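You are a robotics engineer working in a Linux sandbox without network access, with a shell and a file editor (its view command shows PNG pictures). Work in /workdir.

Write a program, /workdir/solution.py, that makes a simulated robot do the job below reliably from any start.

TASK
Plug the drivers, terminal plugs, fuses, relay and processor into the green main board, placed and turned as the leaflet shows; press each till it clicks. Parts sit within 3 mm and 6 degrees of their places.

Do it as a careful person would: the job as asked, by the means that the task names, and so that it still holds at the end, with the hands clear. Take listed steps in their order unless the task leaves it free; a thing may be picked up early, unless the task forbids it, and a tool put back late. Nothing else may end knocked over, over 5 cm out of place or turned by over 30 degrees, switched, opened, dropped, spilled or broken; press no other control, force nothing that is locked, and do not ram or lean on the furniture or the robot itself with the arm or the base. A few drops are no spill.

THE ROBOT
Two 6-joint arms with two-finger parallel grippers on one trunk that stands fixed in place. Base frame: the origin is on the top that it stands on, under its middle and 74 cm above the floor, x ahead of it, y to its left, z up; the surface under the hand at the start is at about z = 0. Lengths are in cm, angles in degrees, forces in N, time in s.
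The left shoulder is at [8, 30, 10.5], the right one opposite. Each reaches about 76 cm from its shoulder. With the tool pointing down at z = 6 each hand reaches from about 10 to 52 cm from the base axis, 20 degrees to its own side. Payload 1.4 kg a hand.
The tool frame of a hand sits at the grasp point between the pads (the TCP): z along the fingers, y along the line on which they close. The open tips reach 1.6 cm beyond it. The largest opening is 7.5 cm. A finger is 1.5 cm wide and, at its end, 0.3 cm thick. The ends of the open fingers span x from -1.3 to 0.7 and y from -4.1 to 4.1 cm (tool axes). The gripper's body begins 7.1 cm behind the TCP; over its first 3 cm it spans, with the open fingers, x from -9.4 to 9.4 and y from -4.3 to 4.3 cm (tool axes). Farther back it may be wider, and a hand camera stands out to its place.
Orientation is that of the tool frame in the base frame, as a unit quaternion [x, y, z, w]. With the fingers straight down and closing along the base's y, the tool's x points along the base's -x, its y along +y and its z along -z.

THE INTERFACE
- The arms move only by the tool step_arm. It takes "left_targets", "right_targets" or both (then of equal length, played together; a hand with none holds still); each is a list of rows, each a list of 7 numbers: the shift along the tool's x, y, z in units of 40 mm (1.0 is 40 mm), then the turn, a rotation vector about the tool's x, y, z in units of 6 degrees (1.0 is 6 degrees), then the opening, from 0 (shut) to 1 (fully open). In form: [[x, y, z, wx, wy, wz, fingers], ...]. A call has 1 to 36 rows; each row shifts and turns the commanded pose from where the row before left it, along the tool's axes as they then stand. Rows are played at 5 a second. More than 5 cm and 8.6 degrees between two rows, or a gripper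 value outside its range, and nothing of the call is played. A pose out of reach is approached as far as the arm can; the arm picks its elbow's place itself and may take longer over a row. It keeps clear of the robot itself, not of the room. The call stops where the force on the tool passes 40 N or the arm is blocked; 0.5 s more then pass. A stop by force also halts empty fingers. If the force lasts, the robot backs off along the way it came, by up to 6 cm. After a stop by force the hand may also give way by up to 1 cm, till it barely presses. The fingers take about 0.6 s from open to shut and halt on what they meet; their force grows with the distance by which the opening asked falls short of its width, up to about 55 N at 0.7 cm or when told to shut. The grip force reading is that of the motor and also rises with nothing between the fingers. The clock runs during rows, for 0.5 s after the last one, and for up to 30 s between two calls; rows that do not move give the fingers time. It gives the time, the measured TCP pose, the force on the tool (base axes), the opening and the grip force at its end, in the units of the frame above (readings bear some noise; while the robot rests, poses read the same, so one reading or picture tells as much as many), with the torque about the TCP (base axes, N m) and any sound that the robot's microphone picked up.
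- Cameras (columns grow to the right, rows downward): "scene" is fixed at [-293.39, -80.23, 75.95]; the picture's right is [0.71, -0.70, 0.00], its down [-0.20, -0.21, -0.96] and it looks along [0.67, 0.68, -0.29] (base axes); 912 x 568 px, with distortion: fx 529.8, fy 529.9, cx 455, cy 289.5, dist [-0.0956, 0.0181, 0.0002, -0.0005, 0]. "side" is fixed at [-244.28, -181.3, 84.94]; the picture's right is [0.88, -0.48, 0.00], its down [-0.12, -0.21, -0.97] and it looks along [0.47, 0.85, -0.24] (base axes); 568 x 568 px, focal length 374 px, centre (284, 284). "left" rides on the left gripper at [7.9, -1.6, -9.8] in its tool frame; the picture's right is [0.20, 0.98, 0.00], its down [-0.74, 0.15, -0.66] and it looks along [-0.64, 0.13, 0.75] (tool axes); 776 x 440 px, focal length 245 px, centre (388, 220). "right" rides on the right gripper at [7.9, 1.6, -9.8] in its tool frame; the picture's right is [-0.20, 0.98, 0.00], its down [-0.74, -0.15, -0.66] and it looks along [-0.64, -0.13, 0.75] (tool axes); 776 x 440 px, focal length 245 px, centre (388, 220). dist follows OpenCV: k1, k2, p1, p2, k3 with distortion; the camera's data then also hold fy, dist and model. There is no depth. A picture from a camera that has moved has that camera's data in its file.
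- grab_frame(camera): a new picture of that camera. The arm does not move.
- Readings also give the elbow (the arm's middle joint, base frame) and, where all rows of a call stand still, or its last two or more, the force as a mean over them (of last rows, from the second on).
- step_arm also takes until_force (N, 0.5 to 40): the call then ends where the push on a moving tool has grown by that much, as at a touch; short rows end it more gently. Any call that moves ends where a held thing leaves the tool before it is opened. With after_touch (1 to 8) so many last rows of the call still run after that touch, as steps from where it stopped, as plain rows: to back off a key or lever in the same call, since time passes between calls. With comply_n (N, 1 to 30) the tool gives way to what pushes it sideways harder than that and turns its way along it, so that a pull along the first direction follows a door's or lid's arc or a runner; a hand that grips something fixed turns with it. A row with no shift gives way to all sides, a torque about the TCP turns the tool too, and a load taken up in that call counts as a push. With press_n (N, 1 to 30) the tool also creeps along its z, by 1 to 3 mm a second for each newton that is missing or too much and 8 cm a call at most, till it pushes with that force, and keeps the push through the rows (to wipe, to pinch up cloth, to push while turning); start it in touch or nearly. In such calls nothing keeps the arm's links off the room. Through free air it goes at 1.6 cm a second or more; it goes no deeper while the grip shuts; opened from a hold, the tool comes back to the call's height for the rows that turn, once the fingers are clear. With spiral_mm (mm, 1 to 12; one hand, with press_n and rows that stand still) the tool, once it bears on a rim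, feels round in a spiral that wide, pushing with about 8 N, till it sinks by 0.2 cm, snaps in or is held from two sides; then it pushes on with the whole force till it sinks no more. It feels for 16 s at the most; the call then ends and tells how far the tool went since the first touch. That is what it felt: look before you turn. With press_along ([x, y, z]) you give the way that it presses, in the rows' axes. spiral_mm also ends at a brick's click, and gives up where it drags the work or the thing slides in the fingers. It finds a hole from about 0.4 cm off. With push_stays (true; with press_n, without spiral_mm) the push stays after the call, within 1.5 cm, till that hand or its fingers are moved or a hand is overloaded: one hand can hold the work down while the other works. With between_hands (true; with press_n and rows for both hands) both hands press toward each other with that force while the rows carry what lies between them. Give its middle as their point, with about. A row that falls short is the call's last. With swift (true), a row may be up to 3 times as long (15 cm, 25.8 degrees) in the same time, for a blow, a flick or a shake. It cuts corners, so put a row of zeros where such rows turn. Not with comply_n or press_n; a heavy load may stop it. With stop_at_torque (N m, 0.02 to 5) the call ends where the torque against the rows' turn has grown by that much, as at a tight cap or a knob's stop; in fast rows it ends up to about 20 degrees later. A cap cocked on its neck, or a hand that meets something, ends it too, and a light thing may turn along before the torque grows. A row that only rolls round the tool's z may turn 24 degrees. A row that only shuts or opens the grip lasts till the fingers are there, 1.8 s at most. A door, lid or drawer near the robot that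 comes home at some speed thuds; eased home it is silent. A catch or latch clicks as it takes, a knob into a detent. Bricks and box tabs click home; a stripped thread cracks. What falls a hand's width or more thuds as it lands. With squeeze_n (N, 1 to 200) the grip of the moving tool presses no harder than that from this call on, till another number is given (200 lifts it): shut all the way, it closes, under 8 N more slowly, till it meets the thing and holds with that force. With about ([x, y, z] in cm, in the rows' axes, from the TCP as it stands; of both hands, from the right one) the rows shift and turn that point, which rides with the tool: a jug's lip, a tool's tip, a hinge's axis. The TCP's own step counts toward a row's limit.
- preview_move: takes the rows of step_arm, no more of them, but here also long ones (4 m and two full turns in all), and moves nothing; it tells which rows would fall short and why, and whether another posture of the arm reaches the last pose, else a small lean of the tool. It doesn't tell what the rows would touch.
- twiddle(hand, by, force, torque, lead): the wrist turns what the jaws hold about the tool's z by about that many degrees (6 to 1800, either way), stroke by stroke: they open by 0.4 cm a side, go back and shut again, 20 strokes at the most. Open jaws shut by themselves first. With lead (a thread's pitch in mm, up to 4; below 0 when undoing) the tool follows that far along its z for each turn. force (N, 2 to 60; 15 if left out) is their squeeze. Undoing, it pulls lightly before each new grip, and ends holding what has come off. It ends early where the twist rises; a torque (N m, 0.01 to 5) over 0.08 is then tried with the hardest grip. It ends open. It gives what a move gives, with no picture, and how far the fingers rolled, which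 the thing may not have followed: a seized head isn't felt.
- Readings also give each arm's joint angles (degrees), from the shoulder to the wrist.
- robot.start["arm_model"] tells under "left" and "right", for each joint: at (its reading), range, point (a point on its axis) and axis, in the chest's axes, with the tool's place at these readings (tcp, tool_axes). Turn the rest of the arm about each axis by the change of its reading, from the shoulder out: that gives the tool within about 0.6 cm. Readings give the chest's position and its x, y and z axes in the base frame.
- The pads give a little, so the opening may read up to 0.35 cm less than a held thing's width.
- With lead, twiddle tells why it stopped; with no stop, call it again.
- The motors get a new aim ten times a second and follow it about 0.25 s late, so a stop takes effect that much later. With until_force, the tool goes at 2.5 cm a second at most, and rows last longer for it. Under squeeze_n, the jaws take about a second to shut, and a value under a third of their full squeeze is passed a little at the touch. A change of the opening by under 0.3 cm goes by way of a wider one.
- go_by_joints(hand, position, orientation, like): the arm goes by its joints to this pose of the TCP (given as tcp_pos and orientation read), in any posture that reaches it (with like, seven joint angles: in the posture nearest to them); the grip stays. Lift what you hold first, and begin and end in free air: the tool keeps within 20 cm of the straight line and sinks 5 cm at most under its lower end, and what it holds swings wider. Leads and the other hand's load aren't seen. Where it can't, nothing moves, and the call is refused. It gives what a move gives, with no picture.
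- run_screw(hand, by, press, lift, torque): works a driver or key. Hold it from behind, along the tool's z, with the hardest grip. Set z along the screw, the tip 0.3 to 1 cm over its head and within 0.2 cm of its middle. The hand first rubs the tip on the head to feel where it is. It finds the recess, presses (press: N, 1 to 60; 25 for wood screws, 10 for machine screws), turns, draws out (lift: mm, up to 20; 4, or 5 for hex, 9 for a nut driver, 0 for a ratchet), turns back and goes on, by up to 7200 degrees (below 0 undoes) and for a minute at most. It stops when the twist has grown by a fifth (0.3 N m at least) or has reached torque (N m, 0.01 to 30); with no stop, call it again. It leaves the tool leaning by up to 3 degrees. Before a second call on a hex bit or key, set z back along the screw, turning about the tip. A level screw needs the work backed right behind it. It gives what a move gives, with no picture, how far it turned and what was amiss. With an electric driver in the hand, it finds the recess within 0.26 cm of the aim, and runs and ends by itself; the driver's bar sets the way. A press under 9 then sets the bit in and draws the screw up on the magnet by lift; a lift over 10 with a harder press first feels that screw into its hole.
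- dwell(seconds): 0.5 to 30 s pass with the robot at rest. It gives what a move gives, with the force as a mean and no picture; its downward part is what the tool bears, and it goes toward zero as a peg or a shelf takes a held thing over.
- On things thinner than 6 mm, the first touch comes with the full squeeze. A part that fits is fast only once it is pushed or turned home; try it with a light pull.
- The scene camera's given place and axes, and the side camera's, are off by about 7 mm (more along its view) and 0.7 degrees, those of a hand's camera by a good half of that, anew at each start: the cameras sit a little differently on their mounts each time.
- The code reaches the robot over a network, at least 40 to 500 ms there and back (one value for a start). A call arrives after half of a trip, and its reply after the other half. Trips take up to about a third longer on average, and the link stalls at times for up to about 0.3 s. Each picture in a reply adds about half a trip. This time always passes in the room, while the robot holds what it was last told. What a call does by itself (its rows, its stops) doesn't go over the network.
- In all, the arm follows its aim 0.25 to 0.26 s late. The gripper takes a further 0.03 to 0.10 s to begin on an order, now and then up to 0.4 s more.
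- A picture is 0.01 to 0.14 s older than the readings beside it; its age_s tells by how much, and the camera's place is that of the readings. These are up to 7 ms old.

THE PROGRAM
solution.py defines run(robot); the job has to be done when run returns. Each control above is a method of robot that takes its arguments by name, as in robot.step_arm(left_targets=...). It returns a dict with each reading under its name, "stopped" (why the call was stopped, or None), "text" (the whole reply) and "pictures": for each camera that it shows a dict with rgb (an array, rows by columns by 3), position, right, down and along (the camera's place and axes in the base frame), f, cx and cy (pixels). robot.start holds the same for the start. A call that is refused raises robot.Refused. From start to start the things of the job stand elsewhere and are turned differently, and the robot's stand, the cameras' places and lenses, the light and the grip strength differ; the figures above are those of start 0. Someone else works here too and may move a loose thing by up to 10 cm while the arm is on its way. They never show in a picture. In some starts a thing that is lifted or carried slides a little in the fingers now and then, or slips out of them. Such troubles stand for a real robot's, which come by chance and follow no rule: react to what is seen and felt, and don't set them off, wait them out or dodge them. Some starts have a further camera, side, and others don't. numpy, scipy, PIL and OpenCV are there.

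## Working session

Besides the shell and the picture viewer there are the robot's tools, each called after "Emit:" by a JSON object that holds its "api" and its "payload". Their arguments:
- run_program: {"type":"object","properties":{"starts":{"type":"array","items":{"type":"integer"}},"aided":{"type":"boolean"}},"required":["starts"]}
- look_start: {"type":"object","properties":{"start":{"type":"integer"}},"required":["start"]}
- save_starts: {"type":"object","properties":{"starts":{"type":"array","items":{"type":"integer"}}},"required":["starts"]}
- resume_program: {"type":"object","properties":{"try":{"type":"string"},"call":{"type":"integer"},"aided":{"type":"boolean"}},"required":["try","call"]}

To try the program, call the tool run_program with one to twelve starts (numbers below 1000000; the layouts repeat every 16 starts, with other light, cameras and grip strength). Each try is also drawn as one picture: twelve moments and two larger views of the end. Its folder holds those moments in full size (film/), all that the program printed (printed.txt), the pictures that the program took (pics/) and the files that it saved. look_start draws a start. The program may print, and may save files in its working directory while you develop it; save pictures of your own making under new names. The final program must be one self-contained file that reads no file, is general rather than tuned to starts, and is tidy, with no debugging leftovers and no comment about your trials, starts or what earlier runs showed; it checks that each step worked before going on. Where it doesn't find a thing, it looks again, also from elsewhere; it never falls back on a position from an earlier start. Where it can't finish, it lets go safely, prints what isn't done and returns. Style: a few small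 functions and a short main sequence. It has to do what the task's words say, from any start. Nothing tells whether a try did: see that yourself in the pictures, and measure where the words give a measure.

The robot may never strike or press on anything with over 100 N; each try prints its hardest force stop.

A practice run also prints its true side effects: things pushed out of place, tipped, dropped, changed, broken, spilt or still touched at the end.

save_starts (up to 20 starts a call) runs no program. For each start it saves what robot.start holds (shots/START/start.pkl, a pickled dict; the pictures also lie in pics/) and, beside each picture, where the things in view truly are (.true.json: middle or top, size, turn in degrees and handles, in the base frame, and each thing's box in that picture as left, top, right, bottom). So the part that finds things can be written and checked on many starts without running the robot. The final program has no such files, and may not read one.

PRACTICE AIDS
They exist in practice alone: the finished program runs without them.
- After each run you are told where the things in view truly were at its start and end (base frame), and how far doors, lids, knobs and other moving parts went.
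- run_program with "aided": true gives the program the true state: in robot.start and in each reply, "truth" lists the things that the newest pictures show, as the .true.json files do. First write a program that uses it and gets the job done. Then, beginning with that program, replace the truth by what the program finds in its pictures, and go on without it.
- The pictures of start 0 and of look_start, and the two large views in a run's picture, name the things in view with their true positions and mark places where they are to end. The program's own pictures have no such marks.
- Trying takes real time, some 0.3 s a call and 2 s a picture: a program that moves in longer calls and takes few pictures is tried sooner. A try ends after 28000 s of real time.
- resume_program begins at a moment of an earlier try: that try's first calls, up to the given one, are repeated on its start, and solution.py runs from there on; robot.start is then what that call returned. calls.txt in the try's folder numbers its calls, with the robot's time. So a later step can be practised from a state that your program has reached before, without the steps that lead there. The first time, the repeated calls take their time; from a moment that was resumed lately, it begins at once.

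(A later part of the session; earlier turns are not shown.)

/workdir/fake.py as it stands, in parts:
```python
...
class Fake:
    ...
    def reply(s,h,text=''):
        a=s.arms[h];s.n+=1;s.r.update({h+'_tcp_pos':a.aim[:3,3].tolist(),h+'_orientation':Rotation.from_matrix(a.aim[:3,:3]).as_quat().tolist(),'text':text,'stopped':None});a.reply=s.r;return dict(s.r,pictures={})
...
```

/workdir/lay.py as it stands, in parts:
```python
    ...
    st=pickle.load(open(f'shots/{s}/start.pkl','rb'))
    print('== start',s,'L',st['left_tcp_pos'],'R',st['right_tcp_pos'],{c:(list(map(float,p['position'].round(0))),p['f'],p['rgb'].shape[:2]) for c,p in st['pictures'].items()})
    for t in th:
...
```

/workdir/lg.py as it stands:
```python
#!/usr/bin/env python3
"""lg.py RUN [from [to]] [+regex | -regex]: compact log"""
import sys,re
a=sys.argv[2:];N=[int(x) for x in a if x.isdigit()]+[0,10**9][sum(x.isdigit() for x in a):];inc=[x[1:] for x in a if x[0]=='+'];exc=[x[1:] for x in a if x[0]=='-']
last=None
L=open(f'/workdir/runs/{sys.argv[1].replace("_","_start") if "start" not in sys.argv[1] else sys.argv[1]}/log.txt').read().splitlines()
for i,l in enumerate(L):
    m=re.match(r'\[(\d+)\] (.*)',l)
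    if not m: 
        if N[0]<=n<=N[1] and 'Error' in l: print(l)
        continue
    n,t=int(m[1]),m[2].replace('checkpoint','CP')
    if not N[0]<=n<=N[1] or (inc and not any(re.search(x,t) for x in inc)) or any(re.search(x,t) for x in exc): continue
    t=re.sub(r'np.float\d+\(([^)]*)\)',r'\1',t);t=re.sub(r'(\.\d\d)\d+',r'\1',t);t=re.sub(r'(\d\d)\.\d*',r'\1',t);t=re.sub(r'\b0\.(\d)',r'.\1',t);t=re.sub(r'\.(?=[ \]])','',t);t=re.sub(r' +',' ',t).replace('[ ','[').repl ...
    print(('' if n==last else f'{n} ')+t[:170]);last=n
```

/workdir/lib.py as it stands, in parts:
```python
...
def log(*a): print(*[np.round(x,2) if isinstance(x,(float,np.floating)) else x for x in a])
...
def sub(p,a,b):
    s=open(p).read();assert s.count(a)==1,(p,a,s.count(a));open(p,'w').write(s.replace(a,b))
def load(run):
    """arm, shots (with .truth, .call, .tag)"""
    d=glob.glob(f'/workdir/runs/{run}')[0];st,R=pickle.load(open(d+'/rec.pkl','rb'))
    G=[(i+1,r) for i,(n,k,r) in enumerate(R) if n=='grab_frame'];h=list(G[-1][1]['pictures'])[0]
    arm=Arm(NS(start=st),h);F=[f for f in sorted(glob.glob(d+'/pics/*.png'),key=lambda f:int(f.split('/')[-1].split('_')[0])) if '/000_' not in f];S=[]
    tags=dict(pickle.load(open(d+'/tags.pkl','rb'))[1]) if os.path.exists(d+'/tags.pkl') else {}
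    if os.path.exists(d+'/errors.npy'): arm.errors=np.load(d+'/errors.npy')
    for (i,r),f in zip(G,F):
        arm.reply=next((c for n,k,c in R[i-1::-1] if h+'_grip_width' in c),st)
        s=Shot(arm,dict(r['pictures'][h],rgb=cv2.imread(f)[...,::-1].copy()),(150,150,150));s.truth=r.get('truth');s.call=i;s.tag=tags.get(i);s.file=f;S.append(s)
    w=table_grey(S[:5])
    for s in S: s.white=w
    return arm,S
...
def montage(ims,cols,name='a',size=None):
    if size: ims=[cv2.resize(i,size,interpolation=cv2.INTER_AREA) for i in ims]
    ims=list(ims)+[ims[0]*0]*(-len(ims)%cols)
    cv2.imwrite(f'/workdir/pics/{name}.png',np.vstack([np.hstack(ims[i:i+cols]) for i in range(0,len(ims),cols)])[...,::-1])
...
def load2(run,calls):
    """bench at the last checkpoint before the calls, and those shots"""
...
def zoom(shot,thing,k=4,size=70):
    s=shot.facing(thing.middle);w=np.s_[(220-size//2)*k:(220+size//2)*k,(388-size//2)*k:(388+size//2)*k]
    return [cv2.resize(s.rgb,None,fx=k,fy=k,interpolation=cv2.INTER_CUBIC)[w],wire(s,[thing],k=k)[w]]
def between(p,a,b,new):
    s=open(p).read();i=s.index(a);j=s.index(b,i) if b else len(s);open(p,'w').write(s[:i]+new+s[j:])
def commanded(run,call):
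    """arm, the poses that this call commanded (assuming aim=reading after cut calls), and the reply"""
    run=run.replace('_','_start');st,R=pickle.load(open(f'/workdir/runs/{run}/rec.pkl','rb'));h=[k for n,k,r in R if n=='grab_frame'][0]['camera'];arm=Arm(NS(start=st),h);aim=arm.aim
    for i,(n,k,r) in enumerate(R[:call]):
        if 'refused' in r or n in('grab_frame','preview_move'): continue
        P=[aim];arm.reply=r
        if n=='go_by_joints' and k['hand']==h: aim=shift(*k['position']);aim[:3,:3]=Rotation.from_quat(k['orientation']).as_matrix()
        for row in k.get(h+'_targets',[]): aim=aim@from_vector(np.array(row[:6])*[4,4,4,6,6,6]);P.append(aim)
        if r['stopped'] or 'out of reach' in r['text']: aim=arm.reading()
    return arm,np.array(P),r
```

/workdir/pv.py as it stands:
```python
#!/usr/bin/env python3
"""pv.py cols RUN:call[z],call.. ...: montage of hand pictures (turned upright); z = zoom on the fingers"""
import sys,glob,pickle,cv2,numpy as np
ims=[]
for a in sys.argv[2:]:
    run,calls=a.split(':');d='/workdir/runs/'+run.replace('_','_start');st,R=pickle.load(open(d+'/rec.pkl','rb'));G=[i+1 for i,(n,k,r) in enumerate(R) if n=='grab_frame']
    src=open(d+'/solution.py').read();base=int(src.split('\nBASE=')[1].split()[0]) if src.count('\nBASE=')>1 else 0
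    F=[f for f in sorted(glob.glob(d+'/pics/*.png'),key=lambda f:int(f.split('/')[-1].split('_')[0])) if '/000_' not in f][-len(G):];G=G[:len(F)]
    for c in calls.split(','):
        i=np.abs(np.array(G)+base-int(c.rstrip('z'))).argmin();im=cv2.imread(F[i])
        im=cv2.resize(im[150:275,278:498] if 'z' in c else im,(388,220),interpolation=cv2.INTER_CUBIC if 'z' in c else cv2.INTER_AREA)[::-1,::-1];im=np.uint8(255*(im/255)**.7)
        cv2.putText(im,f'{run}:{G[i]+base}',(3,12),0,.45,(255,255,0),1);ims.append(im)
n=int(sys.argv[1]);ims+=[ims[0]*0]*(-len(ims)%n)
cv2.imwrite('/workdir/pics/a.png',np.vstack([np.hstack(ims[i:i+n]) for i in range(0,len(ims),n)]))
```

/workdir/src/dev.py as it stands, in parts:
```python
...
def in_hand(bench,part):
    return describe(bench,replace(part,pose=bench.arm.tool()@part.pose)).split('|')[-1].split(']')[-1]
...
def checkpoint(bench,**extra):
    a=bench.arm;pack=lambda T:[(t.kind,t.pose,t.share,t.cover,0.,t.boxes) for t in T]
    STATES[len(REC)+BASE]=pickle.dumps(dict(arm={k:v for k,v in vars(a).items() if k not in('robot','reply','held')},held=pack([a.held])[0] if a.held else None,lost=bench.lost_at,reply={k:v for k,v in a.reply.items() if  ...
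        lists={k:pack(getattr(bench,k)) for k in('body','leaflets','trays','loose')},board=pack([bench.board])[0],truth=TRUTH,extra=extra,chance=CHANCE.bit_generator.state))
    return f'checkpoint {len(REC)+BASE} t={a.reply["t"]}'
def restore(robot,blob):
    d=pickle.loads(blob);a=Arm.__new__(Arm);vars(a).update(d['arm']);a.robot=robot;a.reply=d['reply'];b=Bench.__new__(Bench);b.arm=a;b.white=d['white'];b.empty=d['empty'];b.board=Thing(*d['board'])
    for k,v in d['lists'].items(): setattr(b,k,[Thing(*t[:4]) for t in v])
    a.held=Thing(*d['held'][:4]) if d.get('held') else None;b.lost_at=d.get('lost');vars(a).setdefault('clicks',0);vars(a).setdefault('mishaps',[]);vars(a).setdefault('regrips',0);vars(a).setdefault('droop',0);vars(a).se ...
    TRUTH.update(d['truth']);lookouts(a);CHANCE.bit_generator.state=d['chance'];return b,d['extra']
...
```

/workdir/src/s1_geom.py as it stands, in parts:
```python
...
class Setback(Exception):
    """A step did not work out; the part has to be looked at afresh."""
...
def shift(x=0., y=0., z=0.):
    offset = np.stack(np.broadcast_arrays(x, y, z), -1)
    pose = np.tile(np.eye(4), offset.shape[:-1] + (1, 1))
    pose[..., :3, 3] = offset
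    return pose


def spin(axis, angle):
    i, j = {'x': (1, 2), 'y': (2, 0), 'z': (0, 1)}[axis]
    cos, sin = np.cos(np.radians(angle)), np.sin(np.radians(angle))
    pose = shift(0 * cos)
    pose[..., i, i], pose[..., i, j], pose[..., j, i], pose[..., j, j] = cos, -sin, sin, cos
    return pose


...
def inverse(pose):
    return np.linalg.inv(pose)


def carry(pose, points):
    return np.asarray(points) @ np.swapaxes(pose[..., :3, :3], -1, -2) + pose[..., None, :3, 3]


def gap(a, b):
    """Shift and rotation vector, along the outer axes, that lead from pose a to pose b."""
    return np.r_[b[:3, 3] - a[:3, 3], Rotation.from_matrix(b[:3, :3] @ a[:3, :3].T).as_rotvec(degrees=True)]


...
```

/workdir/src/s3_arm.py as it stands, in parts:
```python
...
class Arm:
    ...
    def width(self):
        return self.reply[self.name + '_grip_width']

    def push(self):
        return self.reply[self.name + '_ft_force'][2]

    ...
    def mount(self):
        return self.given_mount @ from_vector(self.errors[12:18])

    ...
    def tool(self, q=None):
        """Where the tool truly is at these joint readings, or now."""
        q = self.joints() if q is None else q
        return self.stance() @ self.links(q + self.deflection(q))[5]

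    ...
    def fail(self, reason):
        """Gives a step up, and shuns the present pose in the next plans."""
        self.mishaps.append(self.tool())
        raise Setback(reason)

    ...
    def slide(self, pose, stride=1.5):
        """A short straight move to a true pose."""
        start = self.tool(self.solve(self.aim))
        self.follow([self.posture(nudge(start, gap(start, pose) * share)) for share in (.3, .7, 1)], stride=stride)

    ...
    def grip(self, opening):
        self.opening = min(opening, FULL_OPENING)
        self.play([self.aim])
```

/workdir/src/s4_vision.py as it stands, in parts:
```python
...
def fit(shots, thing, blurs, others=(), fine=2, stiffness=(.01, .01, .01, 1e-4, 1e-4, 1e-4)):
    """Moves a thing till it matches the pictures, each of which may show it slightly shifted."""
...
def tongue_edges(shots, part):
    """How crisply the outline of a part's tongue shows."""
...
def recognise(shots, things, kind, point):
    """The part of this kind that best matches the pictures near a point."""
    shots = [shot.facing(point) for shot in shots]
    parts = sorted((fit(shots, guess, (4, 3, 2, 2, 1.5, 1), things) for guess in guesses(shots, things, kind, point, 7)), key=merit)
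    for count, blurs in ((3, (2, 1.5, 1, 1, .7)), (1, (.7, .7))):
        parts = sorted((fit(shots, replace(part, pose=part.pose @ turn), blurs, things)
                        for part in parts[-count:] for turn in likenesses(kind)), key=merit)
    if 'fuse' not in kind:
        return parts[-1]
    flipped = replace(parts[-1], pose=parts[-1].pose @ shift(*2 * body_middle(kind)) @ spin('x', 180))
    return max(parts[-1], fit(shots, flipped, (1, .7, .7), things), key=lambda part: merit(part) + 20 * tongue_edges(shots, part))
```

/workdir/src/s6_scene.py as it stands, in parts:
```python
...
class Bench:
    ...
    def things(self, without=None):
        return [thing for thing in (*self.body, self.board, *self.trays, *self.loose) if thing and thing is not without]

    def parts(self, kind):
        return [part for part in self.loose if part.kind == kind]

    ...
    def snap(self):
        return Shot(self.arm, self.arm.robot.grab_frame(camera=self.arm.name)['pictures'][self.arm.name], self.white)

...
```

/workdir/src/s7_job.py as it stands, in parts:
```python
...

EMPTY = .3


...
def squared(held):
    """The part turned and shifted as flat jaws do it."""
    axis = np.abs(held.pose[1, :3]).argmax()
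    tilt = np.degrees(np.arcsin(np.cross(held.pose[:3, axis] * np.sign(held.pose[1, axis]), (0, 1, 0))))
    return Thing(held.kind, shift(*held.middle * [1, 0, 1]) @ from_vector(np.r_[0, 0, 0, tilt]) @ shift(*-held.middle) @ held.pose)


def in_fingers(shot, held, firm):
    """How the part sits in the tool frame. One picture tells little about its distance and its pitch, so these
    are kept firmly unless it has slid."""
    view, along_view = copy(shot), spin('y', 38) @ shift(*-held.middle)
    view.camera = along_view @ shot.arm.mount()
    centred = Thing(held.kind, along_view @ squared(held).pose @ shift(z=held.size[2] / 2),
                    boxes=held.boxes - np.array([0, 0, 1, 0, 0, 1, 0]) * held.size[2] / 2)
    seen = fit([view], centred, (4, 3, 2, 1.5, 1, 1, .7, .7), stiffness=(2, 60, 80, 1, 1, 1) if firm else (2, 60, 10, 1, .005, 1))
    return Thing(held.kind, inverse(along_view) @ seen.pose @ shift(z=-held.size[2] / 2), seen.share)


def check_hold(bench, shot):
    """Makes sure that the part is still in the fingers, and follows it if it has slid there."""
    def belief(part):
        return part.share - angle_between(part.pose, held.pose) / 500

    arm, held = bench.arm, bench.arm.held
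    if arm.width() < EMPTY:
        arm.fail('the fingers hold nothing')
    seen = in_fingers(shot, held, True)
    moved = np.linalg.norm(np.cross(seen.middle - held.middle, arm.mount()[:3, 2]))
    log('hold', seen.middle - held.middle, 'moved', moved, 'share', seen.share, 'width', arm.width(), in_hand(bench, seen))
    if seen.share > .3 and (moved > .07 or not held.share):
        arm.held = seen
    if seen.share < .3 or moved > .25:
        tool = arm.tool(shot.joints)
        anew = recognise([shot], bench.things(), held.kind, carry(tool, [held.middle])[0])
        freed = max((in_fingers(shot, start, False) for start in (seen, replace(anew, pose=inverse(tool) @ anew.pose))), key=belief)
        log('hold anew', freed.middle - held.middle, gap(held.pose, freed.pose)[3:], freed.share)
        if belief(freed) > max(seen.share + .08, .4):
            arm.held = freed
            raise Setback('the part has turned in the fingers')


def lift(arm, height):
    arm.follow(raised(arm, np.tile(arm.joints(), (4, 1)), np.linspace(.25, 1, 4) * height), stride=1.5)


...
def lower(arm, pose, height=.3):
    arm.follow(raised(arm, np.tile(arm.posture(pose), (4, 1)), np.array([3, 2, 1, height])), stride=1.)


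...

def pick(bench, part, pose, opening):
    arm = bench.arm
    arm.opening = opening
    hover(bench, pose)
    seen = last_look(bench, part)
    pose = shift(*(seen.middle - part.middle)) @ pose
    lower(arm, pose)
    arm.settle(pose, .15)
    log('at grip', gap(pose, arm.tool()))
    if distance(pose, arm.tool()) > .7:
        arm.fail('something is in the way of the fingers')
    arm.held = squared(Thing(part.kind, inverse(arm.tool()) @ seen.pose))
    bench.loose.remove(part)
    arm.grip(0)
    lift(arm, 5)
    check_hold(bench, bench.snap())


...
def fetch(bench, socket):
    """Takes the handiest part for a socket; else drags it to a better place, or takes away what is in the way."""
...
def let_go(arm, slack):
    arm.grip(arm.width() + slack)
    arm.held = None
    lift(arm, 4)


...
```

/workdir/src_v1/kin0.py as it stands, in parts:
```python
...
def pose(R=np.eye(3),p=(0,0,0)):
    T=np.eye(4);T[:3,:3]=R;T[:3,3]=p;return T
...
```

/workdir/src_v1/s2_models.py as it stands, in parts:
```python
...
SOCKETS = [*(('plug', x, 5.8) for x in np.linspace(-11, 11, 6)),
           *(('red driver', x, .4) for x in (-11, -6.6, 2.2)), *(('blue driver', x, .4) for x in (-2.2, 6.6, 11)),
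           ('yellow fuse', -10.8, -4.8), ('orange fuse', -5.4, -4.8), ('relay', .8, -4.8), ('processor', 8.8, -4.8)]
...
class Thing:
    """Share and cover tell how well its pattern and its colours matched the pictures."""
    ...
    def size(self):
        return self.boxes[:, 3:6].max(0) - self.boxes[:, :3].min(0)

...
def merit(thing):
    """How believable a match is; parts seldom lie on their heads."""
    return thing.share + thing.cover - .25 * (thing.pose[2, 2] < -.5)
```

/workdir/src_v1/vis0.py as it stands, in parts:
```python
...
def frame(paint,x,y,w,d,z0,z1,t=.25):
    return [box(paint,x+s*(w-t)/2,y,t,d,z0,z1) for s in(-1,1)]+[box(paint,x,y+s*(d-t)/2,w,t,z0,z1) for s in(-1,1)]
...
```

View /workdir/pics/a.png

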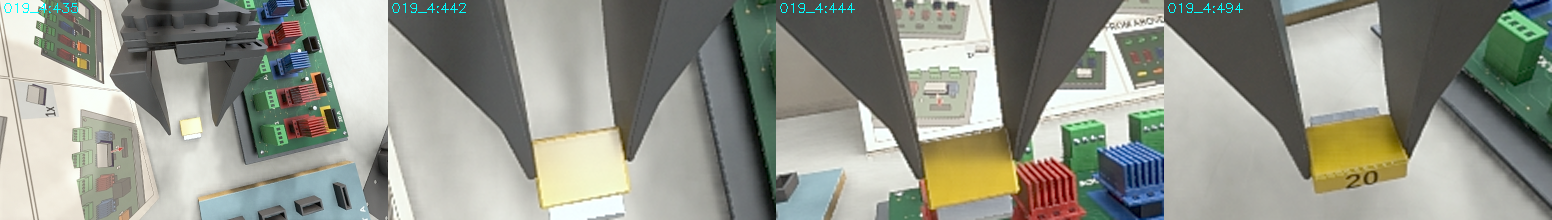

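```bash
cd /workdir && for r in 019_0 019_3 019_4 019_12 018_0 018_1 018_6; do echo $r; ./lg.py $r 0 2000 | grep -B1 'hold anew' | grep -v '^--' | sed 's/hold anew/ANEW/; s/hold \[[^]]*\]//' | paste - - | cut -c1-150; done
```

```text
019_0
535  moved .19 share .1 width 3.45 tilt 35/31 dyaw 0	ANEW [-.73 -.02 .08] [-.04 -4.46 -.03] .57
019_3
50  moved .2 share .07 width 1.29 tilt 0/5 dyaw -1	ANEW [-.55 .03 .21] [-.01 -13 .04] .67
72  moved .21 share .2 width 1.28 tilt 0/0 dyaw -0	ANEW [-.43 -.01 -.24] [-.04 -.65 .01] .34
019_4
346  moved .12 share .26 width 2.51 tilt 0/1 dyaw -0	ANEW [.28 .07 -.52] [-.15 -8.57 .16] .39
442  moved .37 share .21 width 2.82 tilt 90/90 dyaw 0	ANEW [.41 -.06 -.12] [0 -15 -.06] .52
494  moved .14 share .17 width 2.81 tilt 89/90 dyaw 1	ANEW [.2 -.02 .12] [.03 -13 -.09] .53
532  moved .01 share .24 width 2.81 tilt 90/94 dyaw 1	ANEW [0 -.01 -.01] [0 2.89 -.02] .34
723  moved .46 share .83 width 4.46 tilt 29/26 dyaw 1	ANEW [.4 -.06 .29] [.43 2.6 -.59] .9
761  moved .03 share .29 width .79 tilt 90/90 dyaw -16	ANEW [.07 -.02 .03] [0 -.19 -.04] .26
019_12
52  moved .1 share -.25 width 2.14 tilt 1/1 dyaw 0	ANEW [-.02 -.04 -.03] [-.02 7.75 -.02] .33
156  moved .42 share .62 width 1.26 tilt 5/5 dyaw -0	ANEW [.35 0 .24] [.14 -14 -.2] .72
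179  moved .01 share .29 width 2.13 tilt 0/0 dyaw 0	ANEW [-.07 0 -.04] [.05 -2.68 -.04] .42
184  moved .11 share .26 width 2.13 tilt 0/3 dyaw -0	ANEW [-.31 -.01 -.09] [0 -6.27 -.02] .35
208  moved .04 share -.66 width 2.07 tilt 1/4 dyaw -2	ANEW [-.23 -.02 -.28] [-83 .02 -159] .41
318  moved .27 share .71 width 2.53 tilt 13/8 dyaw 1	ANEW [.2 .11 .13] [-.34 .06 .39] .7
462  moved .04 share -.07 width 2.8 tilt 90/90 dyaw -0	ANEW [-.11 .01 .03] [.05 3.19 -.09] .08
478  moved .05 share .25 width 2.84 tilt 89/90 dyaw -0	ANEW [.05 .04 -0] [0 5.91 .04] .37
544  moved .02 share -.29 width 2.81 tilt 90/89 dyaw 1	ANEW [-.12 -.01 .02] [.04 3.13 -.03] -.11
740  moved .3 share .85 width 2.72 tilt 4/3 dyaw 1	ANEW [.56 .14 .2] [-.23 10 .46] .66
018_0
018_1
018_6
```

```bash
cd /workdir && export OMP_NUM_THREADS=1 && cat > t3.py <<'E'
from lib import *
ims=[]
for run,c in [('019_0',535),('019_3',50),('019_3',72),('019_4',346),('019_12',52),('019_12',179),('019_12',208),('019_12',156)]:
    b,(s,)=load2(run,[c]);arm=b.arm
    if not arm.held: print('no held',run,c);continue
    part=replace(arm.held,pose=arm.tool(s.joints)@arm.held.pose)
    ims+=zoom(s,part,k=2,size=96)
montage(ims,8)
E
python3 t3.py
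```

```text
(no output)
```

View /workdir/pics/a.png

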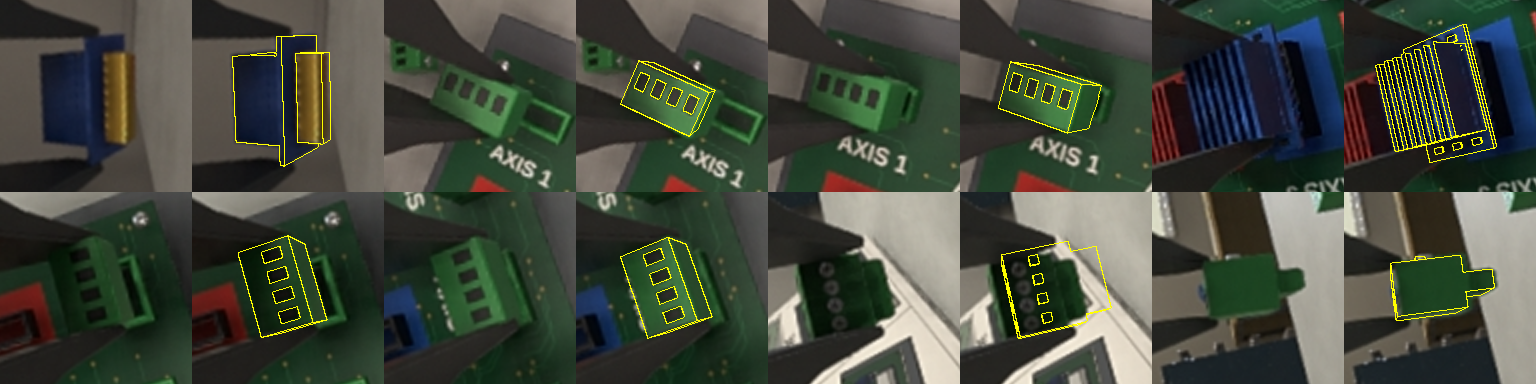

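```bash
cd /workdir && export OMP_NUM_THREADS=1 && python3 - <<'E'
from lib import *
f='src/s7_job.py'
between(f,"def in_fingers(","def lift(",'''def in_fingers(shot, held, slide=None):
    """How the part sits in the tool frame. One picture tells little about its pitch and its distance, so the
    pitch is kept firmly, and the distance too unless the part is taken to have slid by some length."""
    view, along_view = copy(shot), spin('y', 38) @ shift(*-held.middle)
    view.camera = along_view @ shot.arm.mount()
    centred = Thing(held.kind, shift(slide or 0) @ along_view @ squared(held).pose @ shift(z=held.size[2] / 2),
                    boxes=held.boxes - np.array([0, 0, 1, 0, 0, 1, 0]) * held.size[2] / 2)
    seen = fit([view], centred, (4, 3, 2, 1.5, 1, 1, .7, .7), stiffness=(1, 60, 80 if slide is None else 8, 1, 1, 1))
    return Thing(held.kind, inverse(along_view) @ seen.pose @ shift(z=-held.size[2] / 2), seen.share)


def check_hold(bench, shot):
    """Makes sure that the part is still in the fingers, and follows it if it has slid or turned there."""
    arm, held, tool = bench.arm, bench.arm.held, bench.arm.tool(shot.joints)
    if arm.width() < EMPTY:
        arm.fail('the fingers hold nothing')
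    seen = in_fingers(shot, held)
    moved = np.linalg.norm(np.cross(seen.middle - held.middle, arm.mount()[:3, 2]))
    log('hold', seen.middle - held.middle, 'moved', moved, 'share', seen.share, 'width', arm.width(), in_hand(bench, seen))
    if seen.share > .3 and (moved > .07 or not held.share):
        arm.held = seen
    if seen.share < .45 or moved > .2:
        slid = max((in_fingers(shot, held, slide) for slide in (-.8, -.4, 0, .4, .8)), key=lambda part: part.share)
        log('hold slid', slid.middle - held.middle, slid.share)
        if slid.share > max(seen.share + .1, .25):
            arm.held = seen = slid
    if seen.share < .35:
        anew = recognise([shot], bench.things(), held.kind, carry(tool, [held.middle])[0])
        turned = in_fingers(shot, replace(anew, pose=inverse(tool) @ anew.pose))
        log('hold anew', turned.middle - held.middle, gap(held.pose, turned.pose)[3:], turned.share)
        if turned.share > .5 and turned.pose[:3, 2] @ held.pose[:3, 2] < .93:
            arm.held = turned
            raise Setback('the part has turned in the fingers')


''')
E
cat > t3.py <<'E'
from lib import *
ims=[]
for run,c,d,p in [('019_0',535,(-.73,0,.08),-4.5),('019_3',50,(-.55,0,.21),-13),('019_3',72,(0,0,0),0),('019_4',346,(0,0,0),0),('019_12',52,(0,0,0),0),('019_4',442,(.41,0,-.12),-15),('019_12',208,(0,0,0),0),('019_4',494,(.2,0,.12),-13)]:
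    b,(s,)=load2(run,[c]);arm=b.arm;h=arm.held
    arm.held=Thing(h.kind,shift(*h.middle-d)@spin('y',-p)@shift(*-h.middle)@h.pose);t=time.time();print(run,c)
    with suppress(Setback): check_hold(b,s)
    print('%.1f s'%(time.time()-t))
    part=replace(arm.held,pose=arm.tool(s.joints)@arm.held.pose)
    ims+=zoom(s,part,k=2,size=96)[1:]
montage(ims,8)
E
python3 t3.py | cut -c1-100
```

```text
019_0 535
hold [-0.15 -0.03 -0.11] moved 0.19 share 0.1 width 3.45  tilt 35/31 dyaw 0
hold slid [-0.65 -0.02 -0.02] 0.59
0.3 s
019_3 50
hold [ 0.   -0.04 -0.01] moved 0.04 share 0.66 width 1.29  tilt 1/5 dyaw -1
0.1 s
019_3 72
hold [-0.16 -0.   -0.13] moved 0.21 share 0.2 width 1.28  tilt 0/0 dyaw -1
hold slid [ 0.4  -0.    0.26] 0.43
0.1 s
019_4 346
hold [0.08 0.07 0.06] moved 0.12 share 0.26 width 2.51  tilt 1/1 dyaw -1
hold slid [0.11 0.07 0.01] 0.27
hold anew [ 0.29  0.07 -0.54] [ -0.13 -10.56   0.11] 0.17
1.4 s
019_12 52
hold [-0.12 -0.03 -0.1 ] moved 0.16 share -0.49 width 2.14  tilt 0/0 dyaw -0
hold slid [-0.23 -0.06 -0.19] 0.51
0.2 s
019_4 442
hold [ 0.28 -0.01  0.21] moved 0.35 share 0.22 width 2.82  tilt 90/90 dyaw 0
hold slid [-0.26  0.13 -0.3 ] 0.39
0.2 s
019_12 208
hold [ 0.03 -0.03 -0.01] moved 0.04 share -0.66 width 2.07  tilt 4/8 dyaw -2
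hold slid [-0.61  0.05 -0.24] 0.52
0.2 s
019_4 494
hold [ 0.12 -0.02  0.07] moved 0.14 share 0.16 width 2.81  tilt 89/90 dyaw 1
hold slid [ 0.41 -0.01  0.36] 0.56
0.2 s
```

View /workdir/pics/a.png

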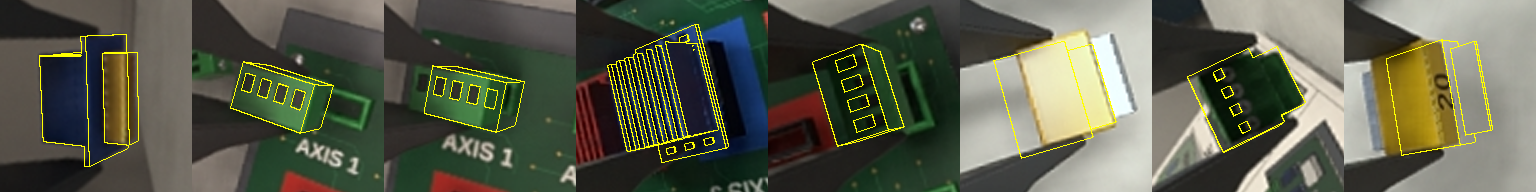

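```bash
cd /workdir && export OMP_NUM_THREADS=1 && python3 - <<'E'
from lib import *
sub('src/s7_job.py',"max(seen.share + .1, .25)","max(seen.share + .1, .5)")
st,R=pickle.load(open('runs/017_start14/rec.pkl','rb'))
for i in range(40,62):
    n,k,r=R[i]
    if n=='grab_frame': print(i+1,[(t['name'][-4:],np.round(t['centre'],1).tolist(),round(t['yaw']),t['tilt']) for t in r['truth'] if 'fuse' in t['name'] or 'tray' in t['name']])
    else: print(i+1,r['right_tcp_pos'],r['right_ft_force'],r['right_grip_width'])
E
./pv.py 4 017_14:39z,41z,43z,48z; ./lg.py 017_14 41 50 -stock | cut -c1-160
```

```text
41 [('fuse', [19.2, -14.2, 2.7], -90, 0), ('fuse', [35.5, -3.1, 0.4], 39, 90)]
42 [19.47, -14.15, 7.72] [1.5, 3.7, 1.1] 2.96
43 [('fuse', [19.2, -14.2, 2.7], -90, 0), ('fuse', [35.5, -3.1, 0.4], 39, 90)]
44 [19.52, -14.01, 4.75] [3.2, 2.2, 1.6] 2.96
45 [19.41, -14.04, 4.22] [0.5, -0.5, 0.1] 2.96
46 [19.43, -14.02, 4.21] [0.8, -0.1, 1.1] 0.79
47 [19.31, -14.39, 7.82] [-2.0, -1.0, -11.5] 0.79
48 [('fuse', [19.0, -14.4, 6.2], -90, 1), ('fuse', [35.5, -3.1, 0.4], 39, 90)]
49 [48.28, -29.83, 7.93] [-11.8, 0.5, -5.3] 0.81
50 [('fuse', [48.6, -29.9, 6.4], 145, 1), ('fuse', [35.5, -3.1, 0.4], 39, 90)]
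51 [48.24, -29.81, 7.15] [1.8, -0.7, 4.7] 0.81
52 [48.23, -29.85, 7.11] [2.6, -0.4, 7.0] 0.81
53 [48.21, -29.81, 7.06] [-1.9, 0.1, 7.4] 0.81
54 [('fuse', [48.5, -30.0, 5.7], 145, 1), ('fuse', [35.5, -3.1, 0.4], 39, 90)]
55 [48.13, -29.85, 6.91] [2.4, -1.6, 17.2] 0.81
56 [48.1, -29.84, 6.8] [3.5, -1.3, 21.8] 0.81
57 [48.07, -29.84, 6.75] [2.3, -1.8, 25.4] 0.81
58 [('fuse', [48.3, -30.0, 5.6], 145, 3), ('fuse', [35.5, -3.1, 0.4], 39, 90)]
59 [48.11, -29.9, 6.99] [-5.6, -0.4, 7.7] 0.81
60 [47.89, -29.92, 7.93] [-7.2, 0.2, -5.0] 0.81
61 [('fuse', [48.2, -30.1, 6.4], 145, 1), ('fuse', [35.5, -3.1, 0.4], 39, 90)]
62 [47.99, -29.81, 7.12] [-4.0, -0.7, 2.3] 0.8
41 grip 1.02 .2 [2 0 0 0 .6 0 1.1] tilt .12 [57 -3 127 56 90 -36]
43 last look [0 -.04 0 .21 1.02 1.01] yellow fuse at [19 -13 2.74] r 21 up [-.01 -.02 1] yaw -89 sh .85 cv .57 | d [-.13 -.12 .04] tilt 1/0 dyaw 1
45 at grip [.02 -.1 .04 -.36 .18 .24]
48 hold [.06 -.04 .02 -.07 -.25 -.04] moved .07 share .88 width .79
CP 48 t=152 ('yellow fuse', -10, -4.8)
seat [1.13 312] True
50 hold [0 .03 -.01 .09 -1.54 .03] moved .04 share .67 width .81
sight [-.14 -.04 3.26 .39 .24 .61] .5 d [-.07 .1 .2] tilt 0/1 dyaw 1
```

View /workdir/pics/a.png

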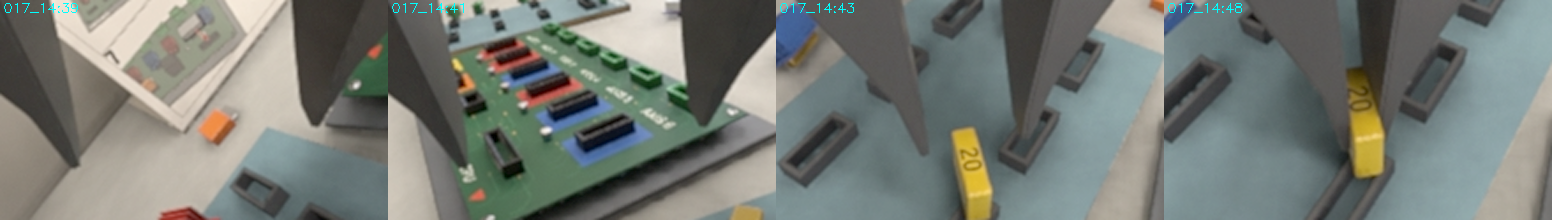

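```bash
cd /workdir && export OMP_NUM_THREADS=1 && cat > t3.py <<'E'
from lib import *
ims=[]
b,S=load2('017_14',[39,41,43]);p=b.parts('yellow fuse')[0]
for s in S: ims+=zoom(s,p,k=3,size=120)[:1]
for t in b.trays: print(t.kind,gap(np.eye(4),inverse(t.pose)@p.pose),gap(np.eye(4),t.pose))
print([(q.kind,carry(inverse(b.trays[0].pose),[q.middle])[0].round(1).tolist()) for q in b.loose if np.linalg.norm(q.middle-p.middle)<20])
b,S=load2('017_14',[50]);ims+=zoom(S[0],replace(b.arm.held,pose=b.arm.tool(S[0].joints)@b.arm.held.pose),k=3,size=120)[:1]
montage(ims,4)
E
python3 t3.py; ls exp; cat build.py
```

```text
tray B [-47.87  -1.33   1.18  -0.03   0.08 135.39] [ 53.66 -47.03   0.    -0.     0.   -45.23]
tray A [  3.29  -1.06   1.18  -0.03   0.08 135.69] [ 17.45 -10.88   0.    -0.     0.   -45.53]
[('red driver', [-61.5, -13.1, 1.2]), ('red driver', [-51.5, 9.8, 2.0]), ('red driver', [-49.4, -11.0, 2.1]), ('blue driver', [-61.9, 1.6, 1.0]), ('blue driver', [-61.5, 11.5, 1.0]), ('yellow fuse', [-47.9, -1.3, 2.6]), ('orange fuse', [-44.3, 18.1, 0.4])]
base.py
cap.py
collect.py
ins1.py
lim.py
limit.py
order.py
p1.py
p2.py
p3.py
p4.py
p5.py
self.py
survey.py
#!/usr/bin/env python3
"""build.py [final | exp/file.py ... | RUN:CALL]: dev builds append the recording harness; RUN:CALL embeds a checkpoint as STATE"""
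import sys,glob,pickle
a=sys.argv[1:]
s=''.join(open(f).read() for f in sorted(glob.glob('/workdir/src/s[0-9]_*.py')))
def piece(f):
    if ':' not in f: return open(f).read()
    run,call=f.split(':');return f"\nBASE={call}\nSTATE={pickle.load(open(f'/workdir/runs/{run}/states.pkl','rb'))[int(call)]!r}\n"
if a==['final']: s=''.join(l for l in s.splitlines(True) if not l.lstrip().startswith('log('))
else: s+='\n'+''.join(map(piece,a))+open('/workdir/src/dev.py').read()
open('/workdir/solution.py','w').write(s);compile(s,'solution.py','exec');print(len(s.splitlines()),'lines')
```

View /workdir/pics/a.png

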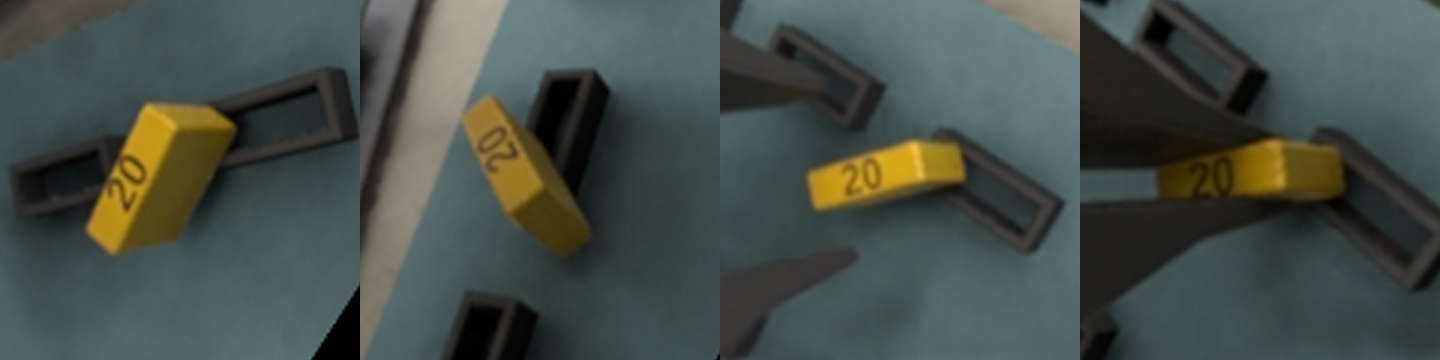

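```bash
cd /workdir && export OMP_NUM_THREADS=1 && python3 - <<'E'
from lib import *
f='src/s7_job.py'
sub(f,"def pick(",'''def tray_comes_along(bench, shot, gripped):
    """Whether the picture shows a tray that has risen with the tool since that pose."""
    spot = carry(gripped, [bench.arm.held.middle])
    for tray in bench.trays:
        if (np.abs(carry(inverse(tray.pose), spot)[0]) < tray.size / 2 + 3).all():
            seen = fit([shot], replace(tray, pose=bench.arm.tool() @ inverse(gripped) @ tray.pose, slips=0.), (6, 4, 3, 2, 1.5, 1), fine=1)
            log('tray', seen.share, seen.cover, carry(seen.pose @ inverse(tray.pose), spot)[0] - spot[0])
            if seen.share > .25 and (carry(seen.pose @ inverse(tray.pose), spot) - spot)[0, 2] > 2:
                return True
    return False


def draw_out(bench):
    """Lifts the part just gripped. If it is caught in a tray, sets both down again and rocks it loose."""
    arm, gripped = bench.arm, bench.arm.tool()
    pivot = shift(*arm.held.pose[:3, 3])
    for angle in (15, 25, 35):
        lift(arm, 5)
        shot = bench.snap()
        if not tray_comes_along(bench, shot, gripped):
            return check_hold(bench, shot)
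        lower(arm, gripped, 0)
        for pitch in (angle, 0, -angle, 0) * 2:
            arm.slide(shift(z=.8) @ gripped @ pivot @ spin('y', pitch) @ inverse(pivot))
            log('rock', pitch, arm.reply[arm.name + '_ft_force'], gap(gripped, arm.tool()))
    arm.slide(gripped)
    let_go(arm, 2)
    arm.fail('the part is caught in its tray')


def pick(''')
sub(f,"    arm.grip(0)\n    lift(arm, 5)\n    check_hold(bench, bench.snap())\n","    arm.grip(0)\n    draw_out(bench)\n")
E
cat > exp/wedge.py <<'E'

LIMIT=600
def run(robot):
    bench,X=restore(robot,STATE);s=[s for s in SOCKETS if s[0]=='yellow fuse'][0]
    try: fetch(bench,s)
    except Setback as e: log('SETBACK',e)
    log(checkpoint(bench));bench.snap()
E
python3 -c "
import pickle;print(list(pickle.load(open('runs/017_start14/states.pkl','rb')))[:4])"; ./build.py exp/wedge.py 017_start14:37
```

```text
[37, 48, 82, 143]
1677 lines
```

Emit:
{"api": "resume_program", "payload": {"try": "017_start14", "call": 37, "aided": true}}

```text
start 14: the program ran to its end; ended at 127 s after 14 calls; force stops 0; side effects: controller board a is still touched; controller fuse low is still touched; picture: runs/021_start14/film.png
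truly, at the start (base frame, cm): green main board middle [36.8, -27.5, 1.4], turned 145.0 degrees; motor driver middle [19.3, -36.7, 1.2], turned 87.0 degrees; terminal plug middle [70.9, -44.6, 1.3], turned -13.0 degrees; terminal plug middle [68.5, -50.0, 1.3], turned -10.0 degrees; terminal plug middle [59.8, -56.4, 1.3], turned -71.0 degrees; terminal plug middle [62.6, -33.2, 1.3], turned -44.0 degrees; plug-in fuse middle [35.5, -3.1, 0.4], turned 39.0 degrees; power relay middle [59.8, -36.6, 2.6], turned 37.0 degrees; processor module middle [32.1, -49.6, 1.0], turned -95.0 degrees; drive unit parts board middle [53.5, -47.6, 1.0], turned -45.0 degrees; drive unit parts board middle [17.5, -11.5, 1.0], turned -45.0 degrees; drive unit leaflet middle [58.8, -7.0, 13.3], turned -45.0 degrees
truly, at the end (base frame, cm): green main board middle [36.8, -27.5, 1.4], turned 145.0 degrees; motor driver middle [11.4, -20.2, 4.7], turned 34.0 degrees; motor driver middle [1.2, -12.9, 1.2], turned 61.0 degrees; motor driver middle [24.3, -4.9, 6.3], turned -14.0 degrees; terminal plug middle [70.9, -44.6, 1.3], turned -13.0 degrees; terminal plug middle [68.5, -50.0, 1.3], turned -10.0 degrees; plug-in fuse middle [18.8, -15.0, 5.9], turned -90.0 degrees; plug-in fuse middle [35.5, -3.1, 0.4], turned 39.0 degrees; power relay middle [59.8, -36.6, 2.6], turned 37.0 degrees; processor module middle [32.1, -49.6, 1.0], turned -95.0 degrees; drive unit parts board middle [17.2, -12.3, 4.3], turned -46.0 degrees; drive unit leaflet middle [58.8, -7.0, 13.3], turned -45.0 degrees; brown mailer left lid wing middle [24.7, -19.4, -33.8], turned to 0.0 degrees (shut 90.0, open 0.0)
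truly, parts that move: brown mailer left inner wall turns from 90 (shut) to 0 (open) degrees: 0 at the start, 0 to 0 on the way, 0 at the end; brown mailer left lid wing turns from 90 (shut) to 0 (open) degrees: 0 at the start, 0 to 0 on the way, 0 at the end
real 39 s, cpu 6 s
```

```bash
cd /workdir && ./lg.py 021_14 0 100 -stock | cut -c1-160; ./pv.py 2 021_14:45,50
```

```text
37 grip 1.35 .2 [3 0 0 0 .6 0 1.1] tilt .06 [42 -4 128 56 90 39]
43 upset 0
upset 0
grip 41 2.76 [0 129 0 0 -.3 0 1.1] tilt 51 [18 -34 155 38 42 -65]
45 last look [.07 -.14 .03 -.15 -.13 .74] yellow fuse at [19 -14 3.52] r 21 up [-.01 0 -1] yaw -89 sh .69 cv .45 | d [-.12 -.18 .82] tilt 180/0 dyaw 1
47 at grip [-.07 -.04 -.06 -.08 -.01 -.02]
50 tray -.19 .29 [-.66 -.52 3.11]
hold [.07 -.05 .05] moved .1 share .84 width .81 tilt 177/3 dyaw 1
CP 50 t=125
```

View /workdir/pics/a.png

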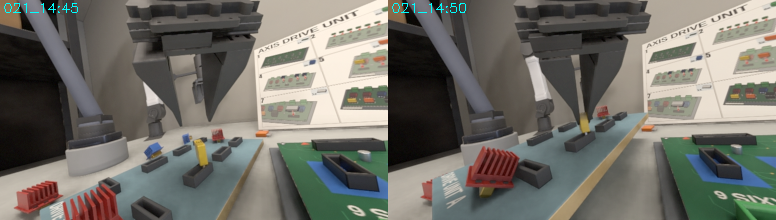

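```bash
cd /workdir && export OMP_NUM_THREADS=1 && python3 - <<'E'
from lib import *
sub('src/s4_vision.py',"key=lambda part: merit(part) + 20 * tongue_edges(shots, part))","key=lambda part: (\n        merit(part) + 20 * tongue_edges(shots, part) - (part.pose[2, 2] < -.5) - 2 * (part.pose[2, 3] < -.4)))")
E
cat > t3.py <<'E'
from lib import *
for run in ['021_14','017_14','019_0','019_3','019_4','019_12']:
    L=open(f'runs/{run.replace("_","_start")}/log.txt').read();st,R=pickle.load(open(f'runs/{run.replace("_","_start")}/rec.pkl','rb'));base=37*(run[:3]=='021');o=[]
    for c in [int(x) for x in re.findall(r'\[(\d+)\] at grip',L)][:1 if '14' in run else 99]:
        b,(s,)=load2(run,[c+3]);arm=b.arm
        if not arm.held or s.call!=c+3: continue
        arm.reply=R[c-1-base][2];g=arm.tool();spot=carry(g,[arm.held.middle]);part=replace(arm.held,pose=arm.tool(s.joints)@arm.held.pose)
        for tray in b.trays:
            if (np.abs(carry(inverse(tray.pose), spot)[0]) < tray.size / 2 + 3).all():
                F=[fit([s],replace(tray,pose=p),(5,3,2,1),[part],fine=1,stiffness=(30,30,300,3,3,3)) for p in (tray.pose,arm.tool(s.joints)@inverse(g)@tray.pose)]
                o.append('%d:%.2f,%.2f'%(c,F[1].share-F[0].share,F[1].cover-F[0].cover))
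    print(run,*o)
E
python3 t3.py
```

```text
021_14 47:0.19,-0.08
017_14 45:-0.32,-0.22
019_0 58:-1.18,-1.62 139:-0.43,-0.41 305:-0.66,-2.18 532:-1.81,-0.75 579:0.66,-0.39
019_3 45:-2.21,-2.61 116:-1.49,-2.09 211:-1.07,-0.69
019_4 45:-0.32,-0.29 82:-0.28,-1.26 106:-0.99,-1.27 132:-3.73,-1.31 175:-0.30,-2.30 338:-1.23,-1.18 365:-1.24,-1.07 392:-0.69,-1.02 616:-1.15,-2.54
019_12 283:-5.68,-0.20 440:-2.80,-1.05 616:-3.84,-1.84
```

```bash
cd /workdir && export OMP_NUM_THREADS=1 && cat > t3.py <<'E'
from lib import *
for run in ['021_14','017_14','017_11','017_15','019_0','019_3','019_4','019_12']:
    L=open(f'runs/{run.replace("_","_start")}/log.txt').read();st,R=pickle.load(open(f'runs/{run.replace("_","_start")}/rec.pkl','rb'));base=37*(run[:3]=='021');h=[k for n,k,r in R if n=='grab_frame'][0]['camera']
    C=[int(x)-base for x in re.findall(r'\[(\d+)\] at grip',L)]
    f=[R[c+1][2].get(h+'_ft_force',[0,0,0])[2] for c in C if c+1<len(R)]
    g=[r[h+'_ft_force'][2] for n,k,r in R if len(k.get(h+'_targets',[]))==7 and abs(np.sum(k[h+'_targets'][1:],0)[:6]).max()<.02]
    print(run,'lift',f[0],np.percentile(f,[0,10,50,100]),'settled',np.percentile(g,[0,10,50,90]))
E
python3 t3.py
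```

```text
021_14 lift -11.8 [-11.8 -11.8 -11.8 -11.8] settled [-0.3 -0.3 -0.3 -0.3]
017_14 lift -11.5 [-11.5 -11.5 -11.5 -11.5] settled [-1.2   1.13  4.75  7.6 ]Traceback (most recent call last):
  File "/workdir/t3.py", line 6, in <module>
    g=[r[h+'_ft_force'][2] for n,k,r in R if len(k.get(h+'_targets',[]))==7 and abs(np.sum(k[h+'_targets'][1:],0)[:6]).max()<.02]
       ~^^^^^^^^^^^^^^^
KeyError: 'right_ft_force'
```

```bash
cd /workdir && export OMP_NUM_THREADS=1 && sed -i "s/for n,k,r in R if len(k.get/for n,k,r in R if 'refused' not in r and len(k.get/" t3.py && python3 t3.py
```

```text
021_14 lift -11.8 [-11.8 -11.8 -11.8 -11.8] settled [-0.3 -0.3 -0.3 -0.3]
017_14 lift -11.5 [-11.5 -11.5 -11.5 -11.5] settled [-1.2   1.13  4.75  7.6 ]
017_11 lift -0.7 [-4.3  -3.44 -1.3  -0.7 ] settled [-1.8  -0.8  -0.05  3.18]
017_15 lift -2.7 [-4.6 -3.  -1.9 -0.3] settled [-4.7  -0.9   0.2   3.72]
019_0 lift -1.9 [-4.3 -2.8 -1.1  1.4] settled [-2.5  -1.1  -0.25  0.9 ]
019_3 lift -1.9 [-3.7 -2.8 -1.5  0.9] settled [-2.4  -1.2  -0.5   0.76]
019_4 lift -2.2 [-4.  -2.8 -1.8  1.3] settled [-3.5 -1.   0.   1.2]
019_12 lift 1.3 [-4.5  -3.45 -2.2   3.2 ] settled [-1.9 -1.1 -0.2  0.9]
```

```bash
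cd /workdir && export OMP_NUM_THREADS=1 && python3 - <<'E'
from lib import *
f='src/s7_job.py'
between(f,"def tray_comes_along(","def draw_out(","")
sub(f,'''        shot = bench.snap()
        if not tray_comes_along(bench, shot, gripped):
            return check_hold(bench, shot)
''','''        log('lifted', arm.push())
        if arm.push() > -TRAY_WEIGHT:
            return
''')
sub(f,"def draw_out(bench):","def draw_out(arm):")
sub(f,"    arm, gripped = bench.arm, bench.arm.tool()\n    pivot = shift(*arm.held.pose[:3, 3])\n","    gripped, pivot = arm.tool(), shift(*arm.held.pose[:3, 3])\n")
sub(f,"    draw_out(bench)\n","    draw_out(arm)\n    check_hold(bench, bench.snap())\n")
sub(f,"EMPTY = .3\n","EMPTY, TRAY_WEIGHT = .3, 7\n")
E
./build.py exp/wedge.py 017_start14:37
```

```text
1666 lines
```

Emit:
{"api": "resume_program", "payload": {"try": "017_start14", "call": 37, "aided": true}}

```text
start 14: the program ran to its end; ended at 125 s after 14 calls; force stops 0; side effects: controller board a is still touched; controller fuse low is still touched; controller board a does not stay where it was left; picture: runs/022_start14/film.png
truly, at the start (base frame, cm): green main board middle [36.8, -27.5, 1.4], turned 145.0 degrees; motor driver middle [19.3, -36.7, 1.2], turned 87.0 degrees; terminal plug middle [70.9, -44.6, 1.3], turned -13.0 degrees; terminal plug middle [68.5, -50.0, 1.3], turned -10.0 degrees; terminal plug middle [59.8, -56.4, 1.3], turned -71.0 degrees; terminal plug middle [62.6, -33.2, 1.3], turned -44.0 degrees; plug-in fuse middle [35.5, -3.1, 0.4], turned 39.0 degrees; power relay middle [59.8, -36.6, 2.6], turned 37.0 degrees; processor module middle [32.1, -49.6, 1.0], turned -95.0 degrees; drive unit parts board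 middle [53.5, -47.6, 1.0], turned -45.0 degrees; drive unit parts board middle [17.5, -11.5, 1.0], turned -45.0 degrees; drive unit leaflet middle [58.8, -7.0, 13.3], turned -45.0 degrees
truly, at the end (base frame, cm): green main board middle [36.8, -27.5, 1.4], turned 145.0 degrees; motor driver middle [11.0, -20.5, 6.1], turned 47.0 degrees; motor driver middle [18.7, 4.4, 1.2], turned -5.0 degrees; motor driver middle [24.3, -3.7, 6.2], turned -13.0 degrees; motor driver middle [19.3, -36.7, 1.2], turned 87.0 degrees; terminal plug middle [70.9, -44.6, 1.3], turned -13.0 degrees; terminal plug middle [68.5, -50.0, 1.3], turned -10.0 degrees; terminal plug middle [59.8, -56.4, 1.3], turned -71.0 degrees; terminal plug middle [43.1, -51.2, 2.3], turned -43.0 degrees; plug-in fuse middle [19.5, -14.2, 7.0], turned -90.0 degrees; plug-in fuse middle [35.5, -3.1, 0.4], turned 39.0 degrees; power relay middle [59.8, -36.6, 2.6], turned 37.0 degrees; processor module middle [32.1, -49.6, 1.0], turned -95.0 degrees; drive unit parts board middle [18.0, -11.5, 5.0], turned -45.0 degrees; drive unit leaflet middle [58.8, -7.0, 13.3], turned -45.0 degrees; brown mailer left lid wing middle [24.7, -19.4, -33.8], turned to 0.0 degrees (shut 90.0, open 0.0)
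truly, parts that move: brown mailer left lid wing turns from 90 (shut) to 0 (open) degrees: 0 at the start, 0 to 0 on the way, 0 at the end
real 24 s, cpu 5 s
```

```bash
cd /workdir && ./lg.py 022_14 0 100 -stock | cut -c1-130
```

```text
37 grip 1.35 .2 [3 0 0 0 .6 0 1.1] tilt .06 [42 -4 128 56 90 39]
43 upset 0
upset 0
grip 1.35 .2 [1 0 0 0 .6 0 1.1] tilt .18 [42 -4 128 56 90 40]
45 last look [-.04 0 .02 0 -.06 -.11] yellow fuse at [19 -13 2.77] r 21 up [0 0 1] yaw -91 sh .75 cv .77 | d [-.2 -.05 .07] tilt 0
47 at grip [.01 .04 .1 .17 -.05 .21]
49 lifted -4.5
50 hold [.05 .02 .06] moved .08 share .58 width 2.8 tilt 0/4 dyaw -0
CP 50 t=123
```

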